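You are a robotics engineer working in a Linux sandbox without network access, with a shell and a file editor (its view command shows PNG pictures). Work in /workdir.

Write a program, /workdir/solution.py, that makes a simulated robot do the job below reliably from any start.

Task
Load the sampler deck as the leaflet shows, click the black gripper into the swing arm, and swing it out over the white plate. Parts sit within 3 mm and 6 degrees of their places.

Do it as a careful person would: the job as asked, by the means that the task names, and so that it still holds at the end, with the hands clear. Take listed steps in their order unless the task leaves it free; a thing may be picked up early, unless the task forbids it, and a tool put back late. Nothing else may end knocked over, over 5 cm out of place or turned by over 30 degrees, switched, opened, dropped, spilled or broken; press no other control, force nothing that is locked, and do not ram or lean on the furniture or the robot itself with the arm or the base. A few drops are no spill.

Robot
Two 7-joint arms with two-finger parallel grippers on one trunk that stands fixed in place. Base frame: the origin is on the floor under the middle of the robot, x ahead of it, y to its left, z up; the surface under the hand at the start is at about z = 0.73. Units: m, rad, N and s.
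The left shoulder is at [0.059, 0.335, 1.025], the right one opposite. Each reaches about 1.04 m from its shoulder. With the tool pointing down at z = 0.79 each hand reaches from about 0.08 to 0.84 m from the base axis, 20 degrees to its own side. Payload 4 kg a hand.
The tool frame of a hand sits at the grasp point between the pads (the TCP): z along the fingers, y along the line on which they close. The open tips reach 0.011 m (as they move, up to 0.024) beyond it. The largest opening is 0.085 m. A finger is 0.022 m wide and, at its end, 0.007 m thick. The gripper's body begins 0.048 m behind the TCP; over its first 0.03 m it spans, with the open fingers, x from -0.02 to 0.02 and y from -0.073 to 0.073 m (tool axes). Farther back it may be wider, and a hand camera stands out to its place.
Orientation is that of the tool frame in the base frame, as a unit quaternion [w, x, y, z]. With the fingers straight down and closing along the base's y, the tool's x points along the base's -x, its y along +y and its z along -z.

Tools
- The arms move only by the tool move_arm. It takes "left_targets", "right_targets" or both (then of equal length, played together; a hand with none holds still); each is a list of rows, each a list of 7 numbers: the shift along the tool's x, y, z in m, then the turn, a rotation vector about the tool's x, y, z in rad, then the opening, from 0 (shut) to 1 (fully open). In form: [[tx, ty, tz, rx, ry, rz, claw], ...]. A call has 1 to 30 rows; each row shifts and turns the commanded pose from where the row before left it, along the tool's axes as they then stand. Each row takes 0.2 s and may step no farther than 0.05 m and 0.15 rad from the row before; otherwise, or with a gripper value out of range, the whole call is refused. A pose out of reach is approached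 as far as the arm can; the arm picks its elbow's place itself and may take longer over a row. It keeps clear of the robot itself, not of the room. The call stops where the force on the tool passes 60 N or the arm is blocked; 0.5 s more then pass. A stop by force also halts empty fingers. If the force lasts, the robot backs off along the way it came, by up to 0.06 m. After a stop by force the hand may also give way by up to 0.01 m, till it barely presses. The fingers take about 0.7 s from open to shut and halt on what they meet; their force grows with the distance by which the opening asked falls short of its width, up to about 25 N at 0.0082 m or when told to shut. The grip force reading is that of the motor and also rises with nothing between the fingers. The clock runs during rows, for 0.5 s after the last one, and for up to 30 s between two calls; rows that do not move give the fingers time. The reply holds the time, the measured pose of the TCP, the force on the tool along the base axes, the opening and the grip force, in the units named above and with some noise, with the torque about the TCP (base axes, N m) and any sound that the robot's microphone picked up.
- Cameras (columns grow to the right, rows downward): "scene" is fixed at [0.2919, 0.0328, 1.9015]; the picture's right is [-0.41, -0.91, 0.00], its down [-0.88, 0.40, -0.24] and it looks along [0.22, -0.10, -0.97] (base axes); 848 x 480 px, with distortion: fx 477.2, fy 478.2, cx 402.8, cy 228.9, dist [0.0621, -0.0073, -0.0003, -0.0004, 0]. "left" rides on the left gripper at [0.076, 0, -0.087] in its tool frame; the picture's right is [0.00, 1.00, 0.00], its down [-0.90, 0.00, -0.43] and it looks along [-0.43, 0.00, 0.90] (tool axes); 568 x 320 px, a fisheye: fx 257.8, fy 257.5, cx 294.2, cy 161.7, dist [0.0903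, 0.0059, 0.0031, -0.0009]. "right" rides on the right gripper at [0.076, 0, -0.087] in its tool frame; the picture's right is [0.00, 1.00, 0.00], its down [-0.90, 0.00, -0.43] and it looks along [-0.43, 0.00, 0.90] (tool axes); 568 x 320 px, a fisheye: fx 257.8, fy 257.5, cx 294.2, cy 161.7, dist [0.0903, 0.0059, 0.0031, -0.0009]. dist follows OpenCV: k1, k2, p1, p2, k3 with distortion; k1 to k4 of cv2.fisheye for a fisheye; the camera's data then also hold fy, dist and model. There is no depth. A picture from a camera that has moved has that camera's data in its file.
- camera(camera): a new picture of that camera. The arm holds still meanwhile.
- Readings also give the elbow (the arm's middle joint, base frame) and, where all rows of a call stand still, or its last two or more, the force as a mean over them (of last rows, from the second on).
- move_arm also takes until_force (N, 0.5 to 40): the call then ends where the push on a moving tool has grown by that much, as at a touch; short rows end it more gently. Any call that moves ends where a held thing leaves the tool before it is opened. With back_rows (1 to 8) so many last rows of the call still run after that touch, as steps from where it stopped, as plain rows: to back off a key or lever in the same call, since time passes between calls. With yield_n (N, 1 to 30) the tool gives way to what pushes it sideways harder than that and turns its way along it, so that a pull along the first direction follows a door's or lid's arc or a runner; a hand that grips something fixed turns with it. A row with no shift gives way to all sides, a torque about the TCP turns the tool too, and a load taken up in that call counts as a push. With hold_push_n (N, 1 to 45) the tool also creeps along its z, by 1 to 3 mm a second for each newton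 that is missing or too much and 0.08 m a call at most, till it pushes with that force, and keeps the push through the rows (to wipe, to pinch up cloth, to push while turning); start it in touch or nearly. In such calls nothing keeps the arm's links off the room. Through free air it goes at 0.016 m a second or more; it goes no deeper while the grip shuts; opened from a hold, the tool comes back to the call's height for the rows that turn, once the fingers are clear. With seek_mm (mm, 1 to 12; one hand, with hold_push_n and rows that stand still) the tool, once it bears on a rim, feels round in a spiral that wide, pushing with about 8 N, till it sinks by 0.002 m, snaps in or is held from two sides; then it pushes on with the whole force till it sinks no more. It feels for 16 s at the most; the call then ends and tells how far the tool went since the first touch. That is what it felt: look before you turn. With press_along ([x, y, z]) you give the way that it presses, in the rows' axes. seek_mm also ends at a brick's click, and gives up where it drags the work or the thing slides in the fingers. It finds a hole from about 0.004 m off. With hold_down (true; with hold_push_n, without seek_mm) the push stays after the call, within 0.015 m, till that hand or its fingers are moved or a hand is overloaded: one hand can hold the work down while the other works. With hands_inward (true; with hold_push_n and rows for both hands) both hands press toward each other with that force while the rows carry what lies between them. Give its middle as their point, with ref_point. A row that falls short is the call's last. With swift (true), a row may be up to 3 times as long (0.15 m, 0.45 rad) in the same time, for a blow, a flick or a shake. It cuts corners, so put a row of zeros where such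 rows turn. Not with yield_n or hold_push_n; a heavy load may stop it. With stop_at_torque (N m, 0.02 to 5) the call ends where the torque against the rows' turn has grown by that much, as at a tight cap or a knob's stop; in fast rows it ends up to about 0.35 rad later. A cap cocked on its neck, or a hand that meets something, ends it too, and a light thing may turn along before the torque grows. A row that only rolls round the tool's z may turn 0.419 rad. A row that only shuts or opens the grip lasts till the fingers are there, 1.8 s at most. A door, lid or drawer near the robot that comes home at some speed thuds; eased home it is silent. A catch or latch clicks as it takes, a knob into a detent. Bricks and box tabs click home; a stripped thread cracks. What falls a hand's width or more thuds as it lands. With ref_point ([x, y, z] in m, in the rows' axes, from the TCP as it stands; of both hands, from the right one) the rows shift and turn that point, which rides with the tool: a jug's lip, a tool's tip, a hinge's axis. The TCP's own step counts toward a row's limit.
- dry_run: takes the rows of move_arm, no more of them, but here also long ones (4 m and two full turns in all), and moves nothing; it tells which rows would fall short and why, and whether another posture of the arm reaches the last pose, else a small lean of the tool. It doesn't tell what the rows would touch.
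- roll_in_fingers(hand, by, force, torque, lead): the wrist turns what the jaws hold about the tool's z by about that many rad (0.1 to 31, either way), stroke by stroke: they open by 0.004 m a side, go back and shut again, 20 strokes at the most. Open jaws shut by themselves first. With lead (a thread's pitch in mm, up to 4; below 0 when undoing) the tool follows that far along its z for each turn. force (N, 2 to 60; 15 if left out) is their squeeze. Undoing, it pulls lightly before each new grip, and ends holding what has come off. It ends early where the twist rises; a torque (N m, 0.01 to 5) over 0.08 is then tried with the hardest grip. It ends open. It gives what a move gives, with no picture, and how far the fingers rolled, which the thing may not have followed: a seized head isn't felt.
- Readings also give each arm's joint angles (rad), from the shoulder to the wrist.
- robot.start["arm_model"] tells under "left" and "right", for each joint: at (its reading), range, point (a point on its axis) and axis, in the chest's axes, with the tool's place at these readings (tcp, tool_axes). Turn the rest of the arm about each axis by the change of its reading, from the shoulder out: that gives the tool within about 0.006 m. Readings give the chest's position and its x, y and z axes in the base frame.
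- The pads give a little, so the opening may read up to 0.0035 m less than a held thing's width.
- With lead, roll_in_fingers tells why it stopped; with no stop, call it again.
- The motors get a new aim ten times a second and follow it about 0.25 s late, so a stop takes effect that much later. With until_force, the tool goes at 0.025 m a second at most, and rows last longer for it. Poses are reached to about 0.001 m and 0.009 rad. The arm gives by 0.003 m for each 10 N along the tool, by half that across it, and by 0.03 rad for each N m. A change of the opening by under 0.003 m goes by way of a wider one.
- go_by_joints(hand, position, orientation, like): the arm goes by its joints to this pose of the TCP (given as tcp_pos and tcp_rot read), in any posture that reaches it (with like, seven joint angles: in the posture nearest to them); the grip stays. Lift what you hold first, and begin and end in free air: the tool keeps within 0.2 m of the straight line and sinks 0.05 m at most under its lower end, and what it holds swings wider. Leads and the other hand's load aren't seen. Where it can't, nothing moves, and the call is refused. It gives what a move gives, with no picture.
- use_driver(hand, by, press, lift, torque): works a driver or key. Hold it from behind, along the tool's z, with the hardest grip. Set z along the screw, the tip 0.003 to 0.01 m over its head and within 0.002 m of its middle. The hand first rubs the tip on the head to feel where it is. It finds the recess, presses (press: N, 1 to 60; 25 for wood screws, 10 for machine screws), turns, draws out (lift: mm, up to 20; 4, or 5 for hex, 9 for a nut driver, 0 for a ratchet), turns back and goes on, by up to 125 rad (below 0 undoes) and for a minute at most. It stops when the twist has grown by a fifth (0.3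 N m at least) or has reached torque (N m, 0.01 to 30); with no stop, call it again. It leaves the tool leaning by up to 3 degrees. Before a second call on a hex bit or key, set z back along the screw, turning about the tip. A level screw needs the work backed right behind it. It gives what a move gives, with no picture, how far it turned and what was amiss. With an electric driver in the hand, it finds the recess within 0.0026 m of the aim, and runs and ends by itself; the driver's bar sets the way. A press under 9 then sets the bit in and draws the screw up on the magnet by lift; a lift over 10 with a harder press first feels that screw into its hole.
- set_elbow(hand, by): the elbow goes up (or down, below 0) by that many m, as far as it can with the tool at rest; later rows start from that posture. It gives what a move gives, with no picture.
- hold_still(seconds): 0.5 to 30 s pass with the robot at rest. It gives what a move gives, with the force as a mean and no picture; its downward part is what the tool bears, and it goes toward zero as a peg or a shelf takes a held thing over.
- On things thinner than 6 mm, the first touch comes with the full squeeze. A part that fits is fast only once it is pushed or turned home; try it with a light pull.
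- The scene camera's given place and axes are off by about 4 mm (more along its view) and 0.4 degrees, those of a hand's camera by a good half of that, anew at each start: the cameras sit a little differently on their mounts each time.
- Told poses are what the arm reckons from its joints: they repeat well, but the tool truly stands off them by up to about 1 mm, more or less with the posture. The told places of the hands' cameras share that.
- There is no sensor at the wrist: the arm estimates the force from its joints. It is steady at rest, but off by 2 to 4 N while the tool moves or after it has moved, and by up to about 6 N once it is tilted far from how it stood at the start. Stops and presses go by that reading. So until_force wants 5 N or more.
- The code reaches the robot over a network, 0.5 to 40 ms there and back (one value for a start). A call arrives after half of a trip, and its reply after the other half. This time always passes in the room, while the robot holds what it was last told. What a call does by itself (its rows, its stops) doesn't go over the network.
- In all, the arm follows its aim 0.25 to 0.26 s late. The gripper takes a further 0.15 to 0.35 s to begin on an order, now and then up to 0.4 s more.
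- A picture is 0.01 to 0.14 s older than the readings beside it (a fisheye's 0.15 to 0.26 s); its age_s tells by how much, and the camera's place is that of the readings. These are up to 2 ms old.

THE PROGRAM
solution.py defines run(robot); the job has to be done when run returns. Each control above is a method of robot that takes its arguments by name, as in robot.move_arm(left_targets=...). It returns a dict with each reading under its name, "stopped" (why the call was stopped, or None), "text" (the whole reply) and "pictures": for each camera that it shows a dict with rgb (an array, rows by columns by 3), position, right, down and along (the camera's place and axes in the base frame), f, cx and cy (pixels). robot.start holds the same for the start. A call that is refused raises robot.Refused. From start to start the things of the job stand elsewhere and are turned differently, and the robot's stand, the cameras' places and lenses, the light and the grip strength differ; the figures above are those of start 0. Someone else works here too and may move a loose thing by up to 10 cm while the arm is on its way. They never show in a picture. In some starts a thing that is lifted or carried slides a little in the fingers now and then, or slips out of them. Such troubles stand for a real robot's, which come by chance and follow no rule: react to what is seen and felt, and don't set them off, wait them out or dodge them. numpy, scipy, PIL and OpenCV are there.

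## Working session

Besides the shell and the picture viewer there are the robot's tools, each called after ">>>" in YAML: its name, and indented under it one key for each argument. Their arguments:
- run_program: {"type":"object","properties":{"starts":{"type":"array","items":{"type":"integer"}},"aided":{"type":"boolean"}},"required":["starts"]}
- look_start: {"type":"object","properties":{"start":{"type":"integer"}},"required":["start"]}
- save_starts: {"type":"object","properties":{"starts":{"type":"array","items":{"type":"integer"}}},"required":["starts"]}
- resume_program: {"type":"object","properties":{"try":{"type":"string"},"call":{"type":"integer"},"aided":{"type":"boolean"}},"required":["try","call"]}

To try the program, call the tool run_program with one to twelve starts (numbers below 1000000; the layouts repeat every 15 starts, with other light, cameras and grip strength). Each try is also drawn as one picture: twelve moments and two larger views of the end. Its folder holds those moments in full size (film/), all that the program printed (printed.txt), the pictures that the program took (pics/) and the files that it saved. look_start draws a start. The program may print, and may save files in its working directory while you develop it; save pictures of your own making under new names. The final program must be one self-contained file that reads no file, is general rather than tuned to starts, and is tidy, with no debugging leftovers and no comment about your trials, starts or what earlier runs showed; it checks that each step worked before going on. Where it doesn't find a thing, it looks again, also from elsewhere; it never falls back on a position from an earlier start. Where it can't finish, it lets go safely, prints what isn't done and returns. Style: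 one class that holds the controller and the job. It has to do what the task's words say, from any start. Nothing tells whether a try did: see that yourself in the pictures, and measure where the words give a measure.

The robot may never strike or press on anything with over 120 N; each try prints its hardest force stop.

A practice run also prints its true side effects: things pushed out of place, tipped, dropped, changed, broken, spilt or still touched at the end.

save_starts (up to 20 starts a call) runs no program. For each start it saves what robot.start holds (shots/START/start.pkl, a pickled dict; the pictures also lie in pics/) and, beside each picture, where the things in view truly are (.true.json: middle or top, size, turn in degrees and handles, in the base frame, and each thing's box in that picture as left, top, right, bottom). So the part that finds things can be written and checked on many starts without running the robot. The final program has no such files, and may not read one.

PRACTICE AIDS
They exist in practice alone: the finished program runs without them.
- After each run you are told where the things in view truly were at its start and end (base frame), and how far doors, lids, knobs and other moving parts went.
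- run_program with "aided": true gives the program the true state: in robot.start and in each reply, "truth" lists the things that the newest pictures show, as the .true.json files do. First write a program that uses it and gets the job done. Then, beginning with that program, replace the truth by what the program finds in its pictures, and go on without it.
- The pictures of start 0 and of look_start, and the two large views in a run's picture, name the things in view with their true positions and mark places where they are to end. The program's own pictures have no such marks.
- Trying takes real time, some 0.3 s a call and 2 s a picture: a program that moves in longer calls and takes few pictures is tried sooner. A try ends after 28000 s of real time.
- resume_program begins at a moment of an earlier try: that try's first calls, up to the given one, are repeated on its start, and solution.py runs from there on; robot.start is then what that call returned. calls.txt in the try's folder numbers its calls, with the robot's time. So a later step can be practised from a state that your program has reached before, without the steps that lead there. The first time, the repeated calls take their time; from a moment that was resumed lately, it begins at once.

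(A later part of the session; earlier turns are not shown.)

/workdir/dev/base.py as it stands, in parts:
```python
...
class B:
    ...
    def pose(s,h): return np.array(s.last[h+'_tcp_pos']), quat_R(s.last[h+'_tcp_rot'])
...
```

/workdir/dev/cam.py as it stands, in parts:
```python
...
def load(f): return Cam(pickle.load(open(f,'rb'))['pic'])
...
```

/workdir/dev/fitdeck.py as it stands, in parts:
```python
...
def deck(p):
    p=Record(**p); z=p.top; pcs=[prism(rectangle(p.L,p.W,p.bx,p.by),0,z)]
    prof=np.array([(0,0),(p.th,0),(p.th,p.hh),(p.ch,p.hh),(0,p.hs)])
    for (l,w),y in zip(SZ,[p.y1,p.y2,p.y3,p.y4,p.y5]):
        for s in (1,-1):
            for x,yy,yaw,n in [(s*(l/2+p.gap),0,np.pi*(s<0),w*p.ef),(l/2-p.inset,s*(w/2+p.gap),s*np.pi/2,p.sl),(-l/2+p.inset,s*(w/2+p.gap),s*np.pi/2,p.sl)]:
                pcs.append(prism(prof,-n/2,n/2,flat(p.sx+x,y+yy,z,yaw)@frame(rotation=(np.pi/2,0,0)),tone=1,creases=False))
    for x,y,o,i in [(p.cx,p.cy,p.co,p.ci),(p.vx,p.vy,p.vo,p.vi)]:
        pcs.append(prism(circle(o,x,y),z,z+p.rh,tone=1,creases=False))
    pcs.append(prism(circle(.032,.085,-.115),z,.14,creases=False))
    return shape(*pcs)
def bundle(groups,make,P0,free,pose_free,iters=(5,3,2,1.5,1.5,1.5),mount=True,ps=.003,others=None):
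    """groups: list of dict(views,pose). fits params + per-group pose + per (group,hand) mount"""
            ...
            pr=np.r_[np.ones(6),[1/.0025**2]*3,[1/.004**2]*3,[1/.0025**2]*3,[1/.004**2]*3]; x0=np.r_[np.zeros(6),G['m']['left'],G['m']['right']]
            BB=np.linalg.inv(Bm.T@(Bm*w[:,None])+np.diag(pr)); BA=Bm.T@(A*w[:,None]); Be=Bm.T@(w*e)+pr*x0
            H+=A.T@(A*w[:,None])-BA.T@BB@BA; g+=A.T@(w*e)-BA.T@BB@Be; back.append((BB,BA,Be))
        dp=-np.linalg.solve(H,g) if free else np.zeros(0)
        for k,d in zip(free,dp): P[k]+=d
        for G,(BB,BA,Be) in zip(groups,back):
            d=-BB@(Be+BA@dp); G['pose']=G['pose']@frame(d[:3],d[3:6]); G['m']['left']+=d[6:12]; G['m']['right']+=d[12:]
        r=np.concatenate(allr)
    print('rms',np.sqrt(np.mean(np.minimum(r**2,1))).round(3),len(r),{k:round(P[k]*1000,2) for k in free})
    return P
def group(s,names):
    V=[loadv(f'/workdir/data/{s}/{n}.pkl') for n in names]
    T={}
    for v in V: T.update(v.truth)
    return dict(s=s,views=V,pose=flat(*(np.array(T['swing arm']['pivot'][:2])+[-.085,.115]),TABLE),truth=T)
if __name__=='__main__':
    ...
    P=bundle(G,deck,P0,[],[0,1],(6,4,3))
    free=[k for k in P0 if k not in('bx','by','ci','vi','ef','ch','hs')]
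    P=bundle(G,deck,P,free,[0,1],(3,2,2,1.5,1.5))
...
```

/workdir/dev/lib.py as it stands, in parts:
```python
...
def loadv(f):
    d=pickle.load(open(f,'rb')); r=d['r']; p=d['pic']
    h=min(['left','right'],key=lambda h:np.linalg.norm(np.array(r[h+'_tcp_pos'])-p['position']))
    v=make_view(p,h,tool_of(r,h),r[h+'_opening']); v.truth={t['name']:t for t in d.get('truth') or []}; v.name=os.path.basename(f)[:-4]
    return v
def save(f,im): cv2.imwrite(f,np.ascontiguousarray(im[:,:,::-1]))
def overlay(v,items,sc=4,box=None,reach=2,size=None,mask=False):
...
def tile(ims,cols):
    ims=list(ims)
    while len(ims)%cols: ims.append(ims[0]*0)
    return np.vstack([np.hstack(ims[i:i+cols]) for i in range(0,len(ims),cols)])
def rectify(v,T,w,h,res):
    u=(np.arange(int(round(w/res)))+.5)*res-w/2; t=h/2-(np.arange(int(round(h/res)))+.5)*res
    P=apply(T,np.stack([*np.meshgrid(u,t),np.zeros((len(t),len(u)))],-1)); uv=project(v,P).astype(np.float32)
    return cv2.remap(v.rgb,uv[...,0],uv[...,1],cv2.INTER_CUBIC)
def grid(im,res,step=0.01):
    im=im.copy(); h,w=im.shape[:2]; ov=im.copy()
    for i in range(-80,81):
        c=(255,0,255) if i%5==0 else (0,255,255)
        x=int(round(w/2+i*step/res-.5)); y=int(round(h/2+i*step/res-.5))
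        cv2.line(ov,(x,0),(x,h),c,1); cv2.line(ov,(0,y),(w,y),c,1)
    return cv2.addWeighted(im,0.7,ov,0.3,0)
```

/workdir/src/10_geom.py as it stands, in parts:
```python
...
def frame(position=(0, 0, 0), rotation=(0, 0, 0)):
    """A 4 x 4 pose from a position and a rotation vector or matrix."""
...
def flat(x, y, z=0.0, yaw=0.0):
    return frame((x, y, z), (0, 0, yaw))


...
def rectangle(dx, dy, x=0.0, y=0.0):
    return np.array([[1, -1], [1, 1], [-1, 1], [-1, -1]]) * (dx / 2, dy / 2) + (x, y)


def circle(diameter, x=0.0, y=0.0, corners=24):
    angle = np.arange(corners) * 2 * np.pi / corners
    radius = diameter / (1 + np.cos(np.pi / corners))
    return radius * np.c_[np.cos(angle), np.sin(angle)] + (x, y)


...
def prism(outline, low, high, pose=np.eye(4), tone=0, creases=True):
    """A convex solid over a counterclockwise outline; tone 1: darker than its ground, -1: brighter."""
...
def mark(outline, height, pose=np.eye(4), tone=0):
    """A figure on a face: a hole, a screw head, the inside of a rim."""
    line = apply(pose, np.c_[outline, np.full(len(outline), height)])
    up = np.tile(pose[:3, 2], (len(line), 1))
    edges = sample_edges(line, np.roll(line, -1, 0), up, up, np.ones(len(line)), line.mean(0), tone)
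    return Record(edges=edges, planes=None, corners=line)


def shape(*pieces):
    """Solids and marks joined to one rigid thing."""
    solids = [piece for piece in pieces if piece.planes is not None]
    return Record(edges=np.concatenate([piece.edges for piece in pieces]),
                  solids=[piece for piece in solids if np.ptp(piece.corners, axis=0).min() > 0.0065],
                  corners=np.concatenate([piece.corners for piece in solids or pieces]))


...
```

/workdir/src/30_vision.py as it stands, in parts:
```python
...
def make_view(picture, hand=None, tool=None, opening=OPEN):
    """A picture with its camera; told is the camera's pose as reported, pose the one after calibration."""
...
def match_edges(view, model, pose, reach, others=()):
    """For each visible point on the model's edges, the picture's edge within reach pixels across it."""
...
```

```bash
cd /workdir/dev; python3 - <<'E'
s=open('lib.py').read()
a=s.index("    h=min("); b=s.index("v.truth=")
s=s[:a]+"""    n=os.path.basename(f); h=d.get('hand') or ('left' if n[0] in 'th' else 'right')
    tool=make_view(p).told@inverse(frame([.0758,0,-.0865],[-0.3485,-0.3485,1.5428]))
    v=make_view(p,h,tool,d.get('opening',OPEN)); """+s[b:]
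open('lib.py','w').write(s)
E
time python3 fitdeck.py
```

```text
rms 0.764 140244 {}
rms 0.518 136071 {'top': np.float64(11.85), 'y1': np.float64(135.35), 'y2': np.float64(66.23), 'y3': np.float64(10.13), 'y4': np.float64(-41.98), 'y5': np.float64(-115.13), 'sx': np.float64(-29.87), 'gap': np.float64(0.98), 'th': np.float64(4.07), 'hh': np.float64(5.79), 'sl': np.float64(12.96), 'inset': np.float64(11.85), 'cx': np.float64(72.3), 'cy': np.float64(125.49), 'vx': np.float64(72.72), 'vy': np.float64(40.48), 'co': np.float64(53.26), 'vo': np.float64(37.86), 'rh': np.float64(7.06), 'W': np.float64(349.4), 'L': np.float64(209.44)}
0 [ 0.6246 -0.0607  0.73  ] [ 0.4591  2.1168  0.2541 -3.7217 -7.3467 -1.661 ] [-1.418   3.6967 -2.2411 -0.7708 -0.7466 -1.4357]
1 [ 0.5747 -0.0096  0.73  ] [ 0.7201  2.8852 -2.1197  1.9353 -2.5012 -3.9141] [-1.5911 -0.8889 -2.3202 -1.2607  1.581   0.1481]
2 [ 0.5741 -0.0601  0.73  ] [ 2.0121  2.7668 -2.8214  1.6257 -3.1552 -1.8613] [-0.3137 -3.1242 -2.2626 -2.2304 -0.7728  0.0406]
3 [ 0.6248 -0.0609  0.73  ] [-1.0172 -0.0757  3.9959  1.3548  3.4189 -0.1191] [ 0.3919 -0.803  -0.4826 -1.3409  0.6854 -1.7693]
4 [ 0.6244 -0.0097  0.73  ] [ 2.7999  3.4046 -1.8595  1.5986 -1.0166  1.952 ] [ 0.0946  1.4777 -1.7003  3.6412  1.1234  6.5931]
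5 [0.5747 0.1401 0.73  ] [ 0.1605  1.1611  2.1339  3.4961  0.0536 -7.5428] [-0.5111  2.6769  1.2372 -2.2127  3.6861  1.016 ]
6 [ 0.6253 -0.0105  0.73  ] [ 1.626  -1.2544  2.0671 -6.3828  0.4322 -0.2683] [-1.4849 -0.517  -2.4747 -7.991   7.1328  1.1787]
7 [ 0.5748 -0.0102  0.73  ] [ 1.6204  3.8801  2.1876  3.5783 -2.0114  1.0641] [  0.0632  -2.5975   1.6579 -10.7873   8.9161   2.0462]
8 [ 0.5748 -0.0591  0.73  ] [-1.1108  0.759  -3.2952  3.5205  6.6962 -0.0722] [-1.1577 -0.5753  3.2367  0.915   1.3078 -0.6448]
9 [0.5745 0.0407 0.73  ] [0.2497 0.1006 1.2526 1.403  3.6936 3.1608] [-0.7019  0.049   2.5889 -0.4417  3.2126 -5.6113]
10 [ 0.675  -0.1593  0.73  ] [-2.1892  0.9359 -2.1811 -0.5884  3.7193 -0.8077] [-1.8534 -0.0562 -1.5541 -3.9643  2.9607 -0.6199]
11 [ 0.5743 -0.1102  0.73  ] [ 2.3146  3.0936 -2.7266  9.503   3.3888  0.1598] [ 0.7144  2.5773 -2.8686  1.5629 -5.8422  0.4444]
12 [ 0.5743 -0.1591  0.73  ] [ 0.0559 -0.6322 -0.1464 -0.4284  2.024  -0.0031] [-0.634  -0.5287  2.7669 -8.0378  2.2022 -1.9744]
13 [ 0.5745 -0.0598  0.73  ] [-1.189   2.417  -2.4869  4.4257 -0.6549  0.4043] [-0.5686  1.6887 -2.0613  3.3834  1.4895  0.3091]
14 [ 0.5747 -0.1599  0.73  ] [ 1.6918  1.0111 -5.4347  0.8087 -2.2143 -2.1127] [-0.6078  0.6831 -0.8642 -0.7344  5.8946  2.6585]
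real	0m13.825s
user	0m20.702s
sys	0m0.630s
```

```bash
cd /workdir/dev; cat >> lib.py <<'E'
MOUNTS=pickle.load(open('/workdir/dev/mounts.pkl','rb'))
def cal(f,s):
    v=loadv(f); m=MOUNTS[s][1][v.hand]; v.pose=v.told@frame(m[:3],m[3:]); return v
E
python3 - <<'E'
from lib import *
R='/workdir/runs/004_start0/'
c=lambda n:cal(R+n+'.pkl',0)
G=flat(.463,-.205,.73,np.radians(50)); side=frame(rotation=(np.pi/2,0,0)); res=.0003
ims=[rectify(c('g5'),G@flat(0,0,.104),.135,.135,res),
 rectify(c('g0'),G@flat(0,-.011,.052)@side,.135,.135,res),
 rectify(c('g2'),G@flat(-.032,0,.052,-np.pi/2)@side,.135,.135,res),
 rectify(c('g0'),G@flat(0,-.005,.052)@side,.135,.135,res),
 rectify(c('s1'),flat(.705,-.21,.859,-np.pi/2),.135,.135,res),
 rectify(c('s3'),flat(.693,-.21,.81,-np.pi/2)@side,.135,.135,res),
 rectify(c('c1'),flat(.68,-.322,.737,np.radians(-118)),.135,.135,res),
 rectify(c('r0'),flat(.55,-.28,.83,-np.pi/2),.135,.135,res)]
save('/workdir/v/a.png',tile([grid(i,res) for i in ims],4))
E
```

```text
(no output)
```

View /workdir/v/a.png

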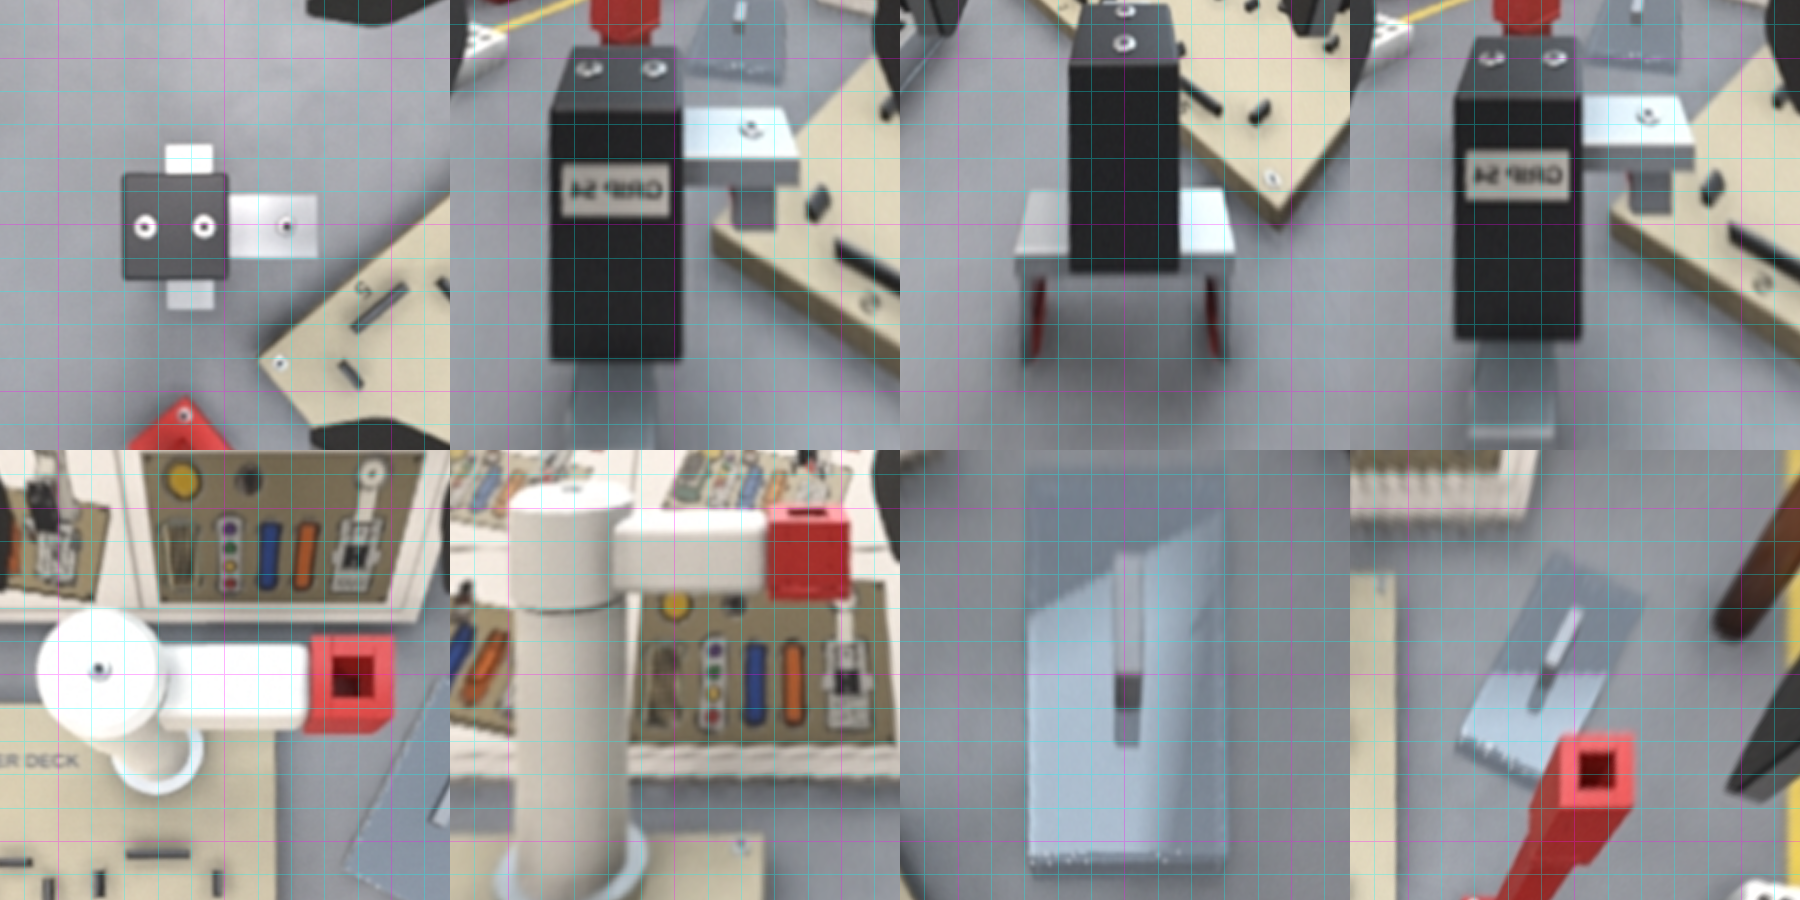

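```bash
cd /workdir/dev; cat > fitparts.py <<'E'
from fitdeck import *
def holes(nx,ny,px,py,d,z,tone=1,c=12): return [mark(circle(d,(i-(nx-1)/2)*px,(j-(ny-1)/2)*py,c),z,tone=tone) for i in range(nx) for j in range(ny)]
def W(f): return lambda p: shape(*f(Record(**p)))
M={
'tip rack':(W(lambda p:[prism(rectangle(p.L,p.W),0,p.h),prism(rectangle(p.l,p.w),p.h,p.h2),*holes(9,4,p.px,p.py,p.d,p.H,c=8)]),dict(L=.1,W=.05,h=.04,l=.096,w=.046,h2=.043,px=.0105,py=.0105,d=.0045,H=.055),['t0','d2','d0']),
'tube block':(W(lambda p:[prism(rectangle(p.L,p.W),p.z0,p.H),*holes(4,1,p.px,0,p.d,p.H,c=16)]),dict(L=.112,W=.034,H=.03,z0=.002,px=.026,d=.017),['b0','g1','g2','g3','g6']),
'orange trough':(W(lambda p:[prism(rectangle(p.L,p.W),p.z0,p.H),mark(rectangle(p.l,p.w),p.H,tone=1)]),dict(L=.1,W=.028,H=.042,z0=.001,l=.095,w=.023),['t1','t0','d0']),
'blue trough':(W(lambda p:[prism(rectangle(p.L,p.W),p.z0,p.H),mark(rectangle(p.l,p.w),p.H,tone=1)]),dict(L=.1,W=.028,H=.042,z0=.001,l=.095,w=.023),['t2','t0','t1']),
'assay plate':(W(lambda p:[prism(rectangle(p.L,p.W),p.z0,p.H),*holes(8,4,p.px,p.py,p.d,p.H,c=8)]),dict(L=.108,W=.054,H=.018,z0=.001,px=.0125,py=.012,d=.0075),['p0','r0','g1','d1']),
'plate cover':(W(lambda p:[prism(rectangle(p.L,p.W),0,p.h),prism(rectangle(p.l,p.w),p.h,p.H)]),dict(L=.113,W=.059,H=.022,h=.007,l=.03,w=.008),['c0','c1','s0','s1','s3','v0','g3','g4','g5']),
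'dye vial':(W(lambda p:[prism(circle(p.D),0,p.h,creases=False),prism(circle(p.d),p.h2,p.H)]),dict(D=.028,h=.043,d=.021,h2=.049,H=.062),['v0','s0','s1','s3','r0','c1']),
'waste cup':(W(lambda p:[prism(circle(p.D),0,p.H),mark(circle(p.d),p.H,tone=1)]),dict(D=.044,H=.055,d=.038),['v0','s2','s3','c1']),
'green cryo tube':(W(lambda p:[prism(circle(p.D),0,p.h,creases=False),prism(circle(p.d),p.h,p.H)]),dict(D=.015,h=.054,d=.018,H=.065),['t1','t0','t2','d0']),
'plate gripper':(W(lambda p:[prism(rectangle(p.bx,p.by),p.z0,p.H),prism(rectangle(p.tl-.016,p.tw,(p.tl+.016)/2),p.t0,p.t1),prism(rectangle(p.pw,p.pw,p.pc),p.p0,p.t0),
   prism(rectangle(p.jw,p.jl),p.j0,p.j1),mark(circle(p.sd,p.sx,0,8),p.H,tone=-1),mark(circle(p.sd,-p.sx,0,8),p.H,tone=-1)]),
   dict(bx=.032,by=.032,z0=.03,H=.104,tl=.048,tw=.022,t0=.082,t1=.088,pw=.011,pc=.036,p0=.066,jw=.02,jl=.07,j0=.024,j1=.03,sd=.007,sx=.009),['g0','g1','g2','g3','g4','g5','g6','r0']),
'swing arm':(W(lambda p:[prism(circle(p.D),.012,p.h0,creases=False),prism(circle(p.D2),p.h0,p.h1),prism(rectangle(.044,p.bw,.039),p.b0,p.b1,creases=False),prism(rectangle(p.sl,p.sw,p.sx),p.s0,p.s1),mark(rectangle(p.hl,p.hw,p.hx),p.s1,tone=1)]),
   dict(D=.034,D2=.036,h0=.103,h1=.131,bw=.02,b0=.109,b1=.128,sl=.025,sw=.025,sx=.073,s0=.105,s1=.128,hl=.013,hw=.013,hx=.073),['s0','s1','s2','s3','g3','g4']),
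'dock':(W(lambda p:[prism(rectangle(p.a,p.a2),0,.004),prism(rectangle(p.b,p.b),.004,p.s0),prism(rectangle(p.sl,p.sl),p.s0,p.s1),mark(rectangle(p.hl,p.hl),p.s1,tone=1)]),
   dict(a=.04,a2=.04,b=.018,s0=.07,s1=.095,sl=.025,hl=.013),['r0','g2','g3','g5','g6','d1']),
}
NAMES=[f'{h}{i}' for h in 'LR' for i in range(6)]+[f'C{h}{i}' for h in 'lr' for i in range(4)]
def truepose(n,T,s):
    D=MOUNTS[s][0]
    if n=='swing arm': return D@flat(.08,-.115,0,-np.pi/2)
    if n=='dock': return D@flat(-.07,-.222)
    t=T[n]; a=np.radians(t['yaw'])
    if n=='plate gripper': return flat(*t['centre'][:2],TABLE,a)@flat(-.016,0)
    return flat(*t['centre'][:2],TABLE,a+np.pi/2)
def allviews(s):
    V=[cal(f'/workdir/data/{s}/{n}.pkl',s) for n in NAMES]; T={}
    for v in V: T.update(v.truth)
    return V,T
if __name__=='__main__':
    D={s:allviews(s) for s in range(15)}; ims=[]
    for n in (sys.argv[1:] or M):
        make,P,close=M[n]; G=[]
        for s in range(15):
            V,T=D[s]; pose=truepose(n,T,s)
            V=[v for v in V if np.linalg.norm(v.pose[:3,3]-pose[:3,3])<.42]
            if s==0: C=[cal(f'/workdir/runs/004_start0/{c}.pkl',0) for c in close]; V=V+C*4
            V=[v for v in V if match_edges(v,make(P),pose,2)]
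            if V: G.append(dict(views=V,pose=pose,p0=pose,s=s))
        print(n,end=' ')
        P=bundle(G,make,P,list(P),[0,1]+([] if 'cryo' in n or n in('dye vial','waste cup') else [5]),(3,2.5,2,1.5,1.5),mount=False)
        d=np.array([(inverse(g['p0'])@g['pose'])[:2,3] for g in G]); print('   pose off',d.mean(0)*1000,d.std(0)*1000)
        ims+=[overlay(v,[(make(P),G[0]['pose'])],size=300) for v in C[:2]]
    save('/workdir/v/a.png',tile(ims,6))
E
sed -i 's/round(P\[k\]\*1000,2)/round(float(P[k])*1000,1)/; s/\[-.085,.115\]/[-.08,.115]/; s/circle(.032,.085,-.115)/circle(.034,.08,-.115)/' fitdeck.py
sed -i "s/^P0=dict(top=.008.*/P0=dict(top=.012,y1=.135,y2=.066,y3=.010,y4=-.042,y5=-.115,sx=-.03,gap=.001,th=.004,hh=.006,hs=.003,ch=.002,sl=.013,inset=.012,ef=.6,/; s/^ cx=.075.*/ cx=.072,cy=.125,vx=.072,vy=.04,co=.053,ci=.047,vo=.038,vi=.031,rh=.007,W=.35,L=.21,bx=0.,by=0.)/; s/('bx','by','ci','vi','ef','ch','hs')/('bx','by','ci','vi','ch','hs')/" fitdeck.py; python3 fitdeck.py | head -5; time python3 fitparts.py
```

```text
rms 0.576 147311 {}
rms 0.509 140043 {'top': 12.4, 'y1': 135.2, 'y2': 66.1, 'y3': 10.0, 'y4': -42.1, 'y5': -115.2, 'sx': -30.0, 'gap': 0.9, 'th': 4.1, 'hh': 5.9, 'sl': 13.0, 'inset': 11.9, 'ef': 578.6, 'cx': 72.2, 'cy': 125.3, 'vx': 72.6, 'vy': 40.3, 'co': 53.3, 'vo': 37.9, 'rh': 7.0, 'W': 349.2, 'L': 209.4}
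0 [ 0.6247 -0.0606  0.73  ] [ 0.3429  2.8023 -0.0238 -2.0449 -7.047  -2.0022] [-1.4028  3.6871 -2.4372 -1.0233 -1.2107 -1.2934]
1 [ 0.5747 -0.0094  0.73  ] [ 0.5987  3.699  -2.3446  4.2424 -2.0796 -3.5924] [-1.4799 -0.6907 -2.7123 -0.8686  1.1566  0.3365]
2 [ 0.5741 -0.06    0.73  ] [ 2.0064  3.2104 -3.1303  2.5815 -3.1225 -1.92  ] [-0.2458 -2.8368 -2.6317 -1.5917 -1.0416  0.0412]
tip rack rms 0.672 27972 {'L': 98.9, 'W': 47.8, 'h': 40.2, 'l': 94.9, 'w': 44.9, 'h2': 42.4, 'px': 10.4, 'py': 9.2, 'd': 3.3, 'H': 55.0}
   pose off [0.0605 0.1272] [0.5532 0.5884]
tube block rms 0.568 16195 {'L': 112.1, 'W': 34.3, 'H': 30.1, 'z0': 2.8, 'px': 27.0, 'd': 15.3}
   pose off [-0.0413  0.118 ] [0.7356 0.5403]
orange trough rms 0.579 10314 {'L': 98.8, 'W': 28.0, 'H': 42.2, 'z0': 2.4, 'l': 93.3, 'w': 21.6}
   pose off [-0.4264 -0.0158] [0.867  0.8181]
blue trough rms 0.653 12214 {'L': 98.1, 'W': 26.5, 'H': 41.4, 'z0': 0.5, 'l': 93.7, 'w': 21.8}
   pose off [0.0602 0.1449] [0.6201 1.0307]
assay plate rms 0.544 20830 {'L': 108.7, 'W': 54.8, 'H': 18.4, 'z0': 4.0, 'px': 12.5, 'py': 11.5, 'd': 6.0}
   pose off [-0.015  -0.0245] [0.8332 0.739 ]
plate cover rms 0.646 12846 {'L': 113.4, 'W': 58.6, 'H': 22.0, 'h': 8.7, 'l': 30.8, 'w': 7.1}
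   pose off [-0.1038  0.0625] [0.558  0.6024]
dye vial rms 0.632 5282 {'D': 25.5, 'h': 41.0, 'd': 20.9, 'h2': 48.8, 'H': 61.5}
   pose off [0.0387 0.0042] [0.8258 0.6233]
waste cup rms 0.563 3384 {'D': 44.1, 'H': 55.3, 'd': 36.9}
   pose off [ 0.3143 -0.1188] [0.5588 0.7936]
green cryo tube rms 0.642 4614 {'D': 15.1, 'h': 52.9, 'd': 17.6, 'H': 64.4}
   pose off [-0.0816  0.0127] [0.6551 0.7575]
plate gripper rms 0.666 12155 {'bx': 32.5, 'by': 32.6, 'z0': 31.3, 'H': 103.5, 'tl': 46.8, 'tw': 21.6, 't0': 80.7, 't1': 87.7, 'pw': 11.6, 'pc': 35.9, 'p0': 65.3, 'jw': 19.8, 'jl': 70.0, 'j0': 23.1, 'j1': 31.5, 'sd': 7.2, 'sx': 9.0}
   pose off [ 0.9032 -0.0683] [0.5542 0.7562]
swing arm rms 0.662 15094 {'D': 33.9, 'D2': 38.0, 'h0': 104.3, 'h1': 133.7, 'bw': 21.7, 'b0': 109.0, 'b1': 128.4, 'sl': 25.9, 'sw': 24.3, 'sx': 73.5, 's0': 106.5, 's1': 129.2, 'hl': 11.7, 'hw': 12.1, 'hx': 73.9}
   pose off [ 0.0986 -0.0404] [0.2307 0.3544]
dock rms 0.728 4283 {'a': 40.3, 'a2': 41.3, 'b': 16.2, 's0': 68.7, 's1': 95.1, 'sl': 24.9, 'hl': 12.9}
   pose off [ 0.3104 -0.2179] [0.2263 0.3875]
real	0m24.299s
user	0m27.505s
sys	0m0.667s
```

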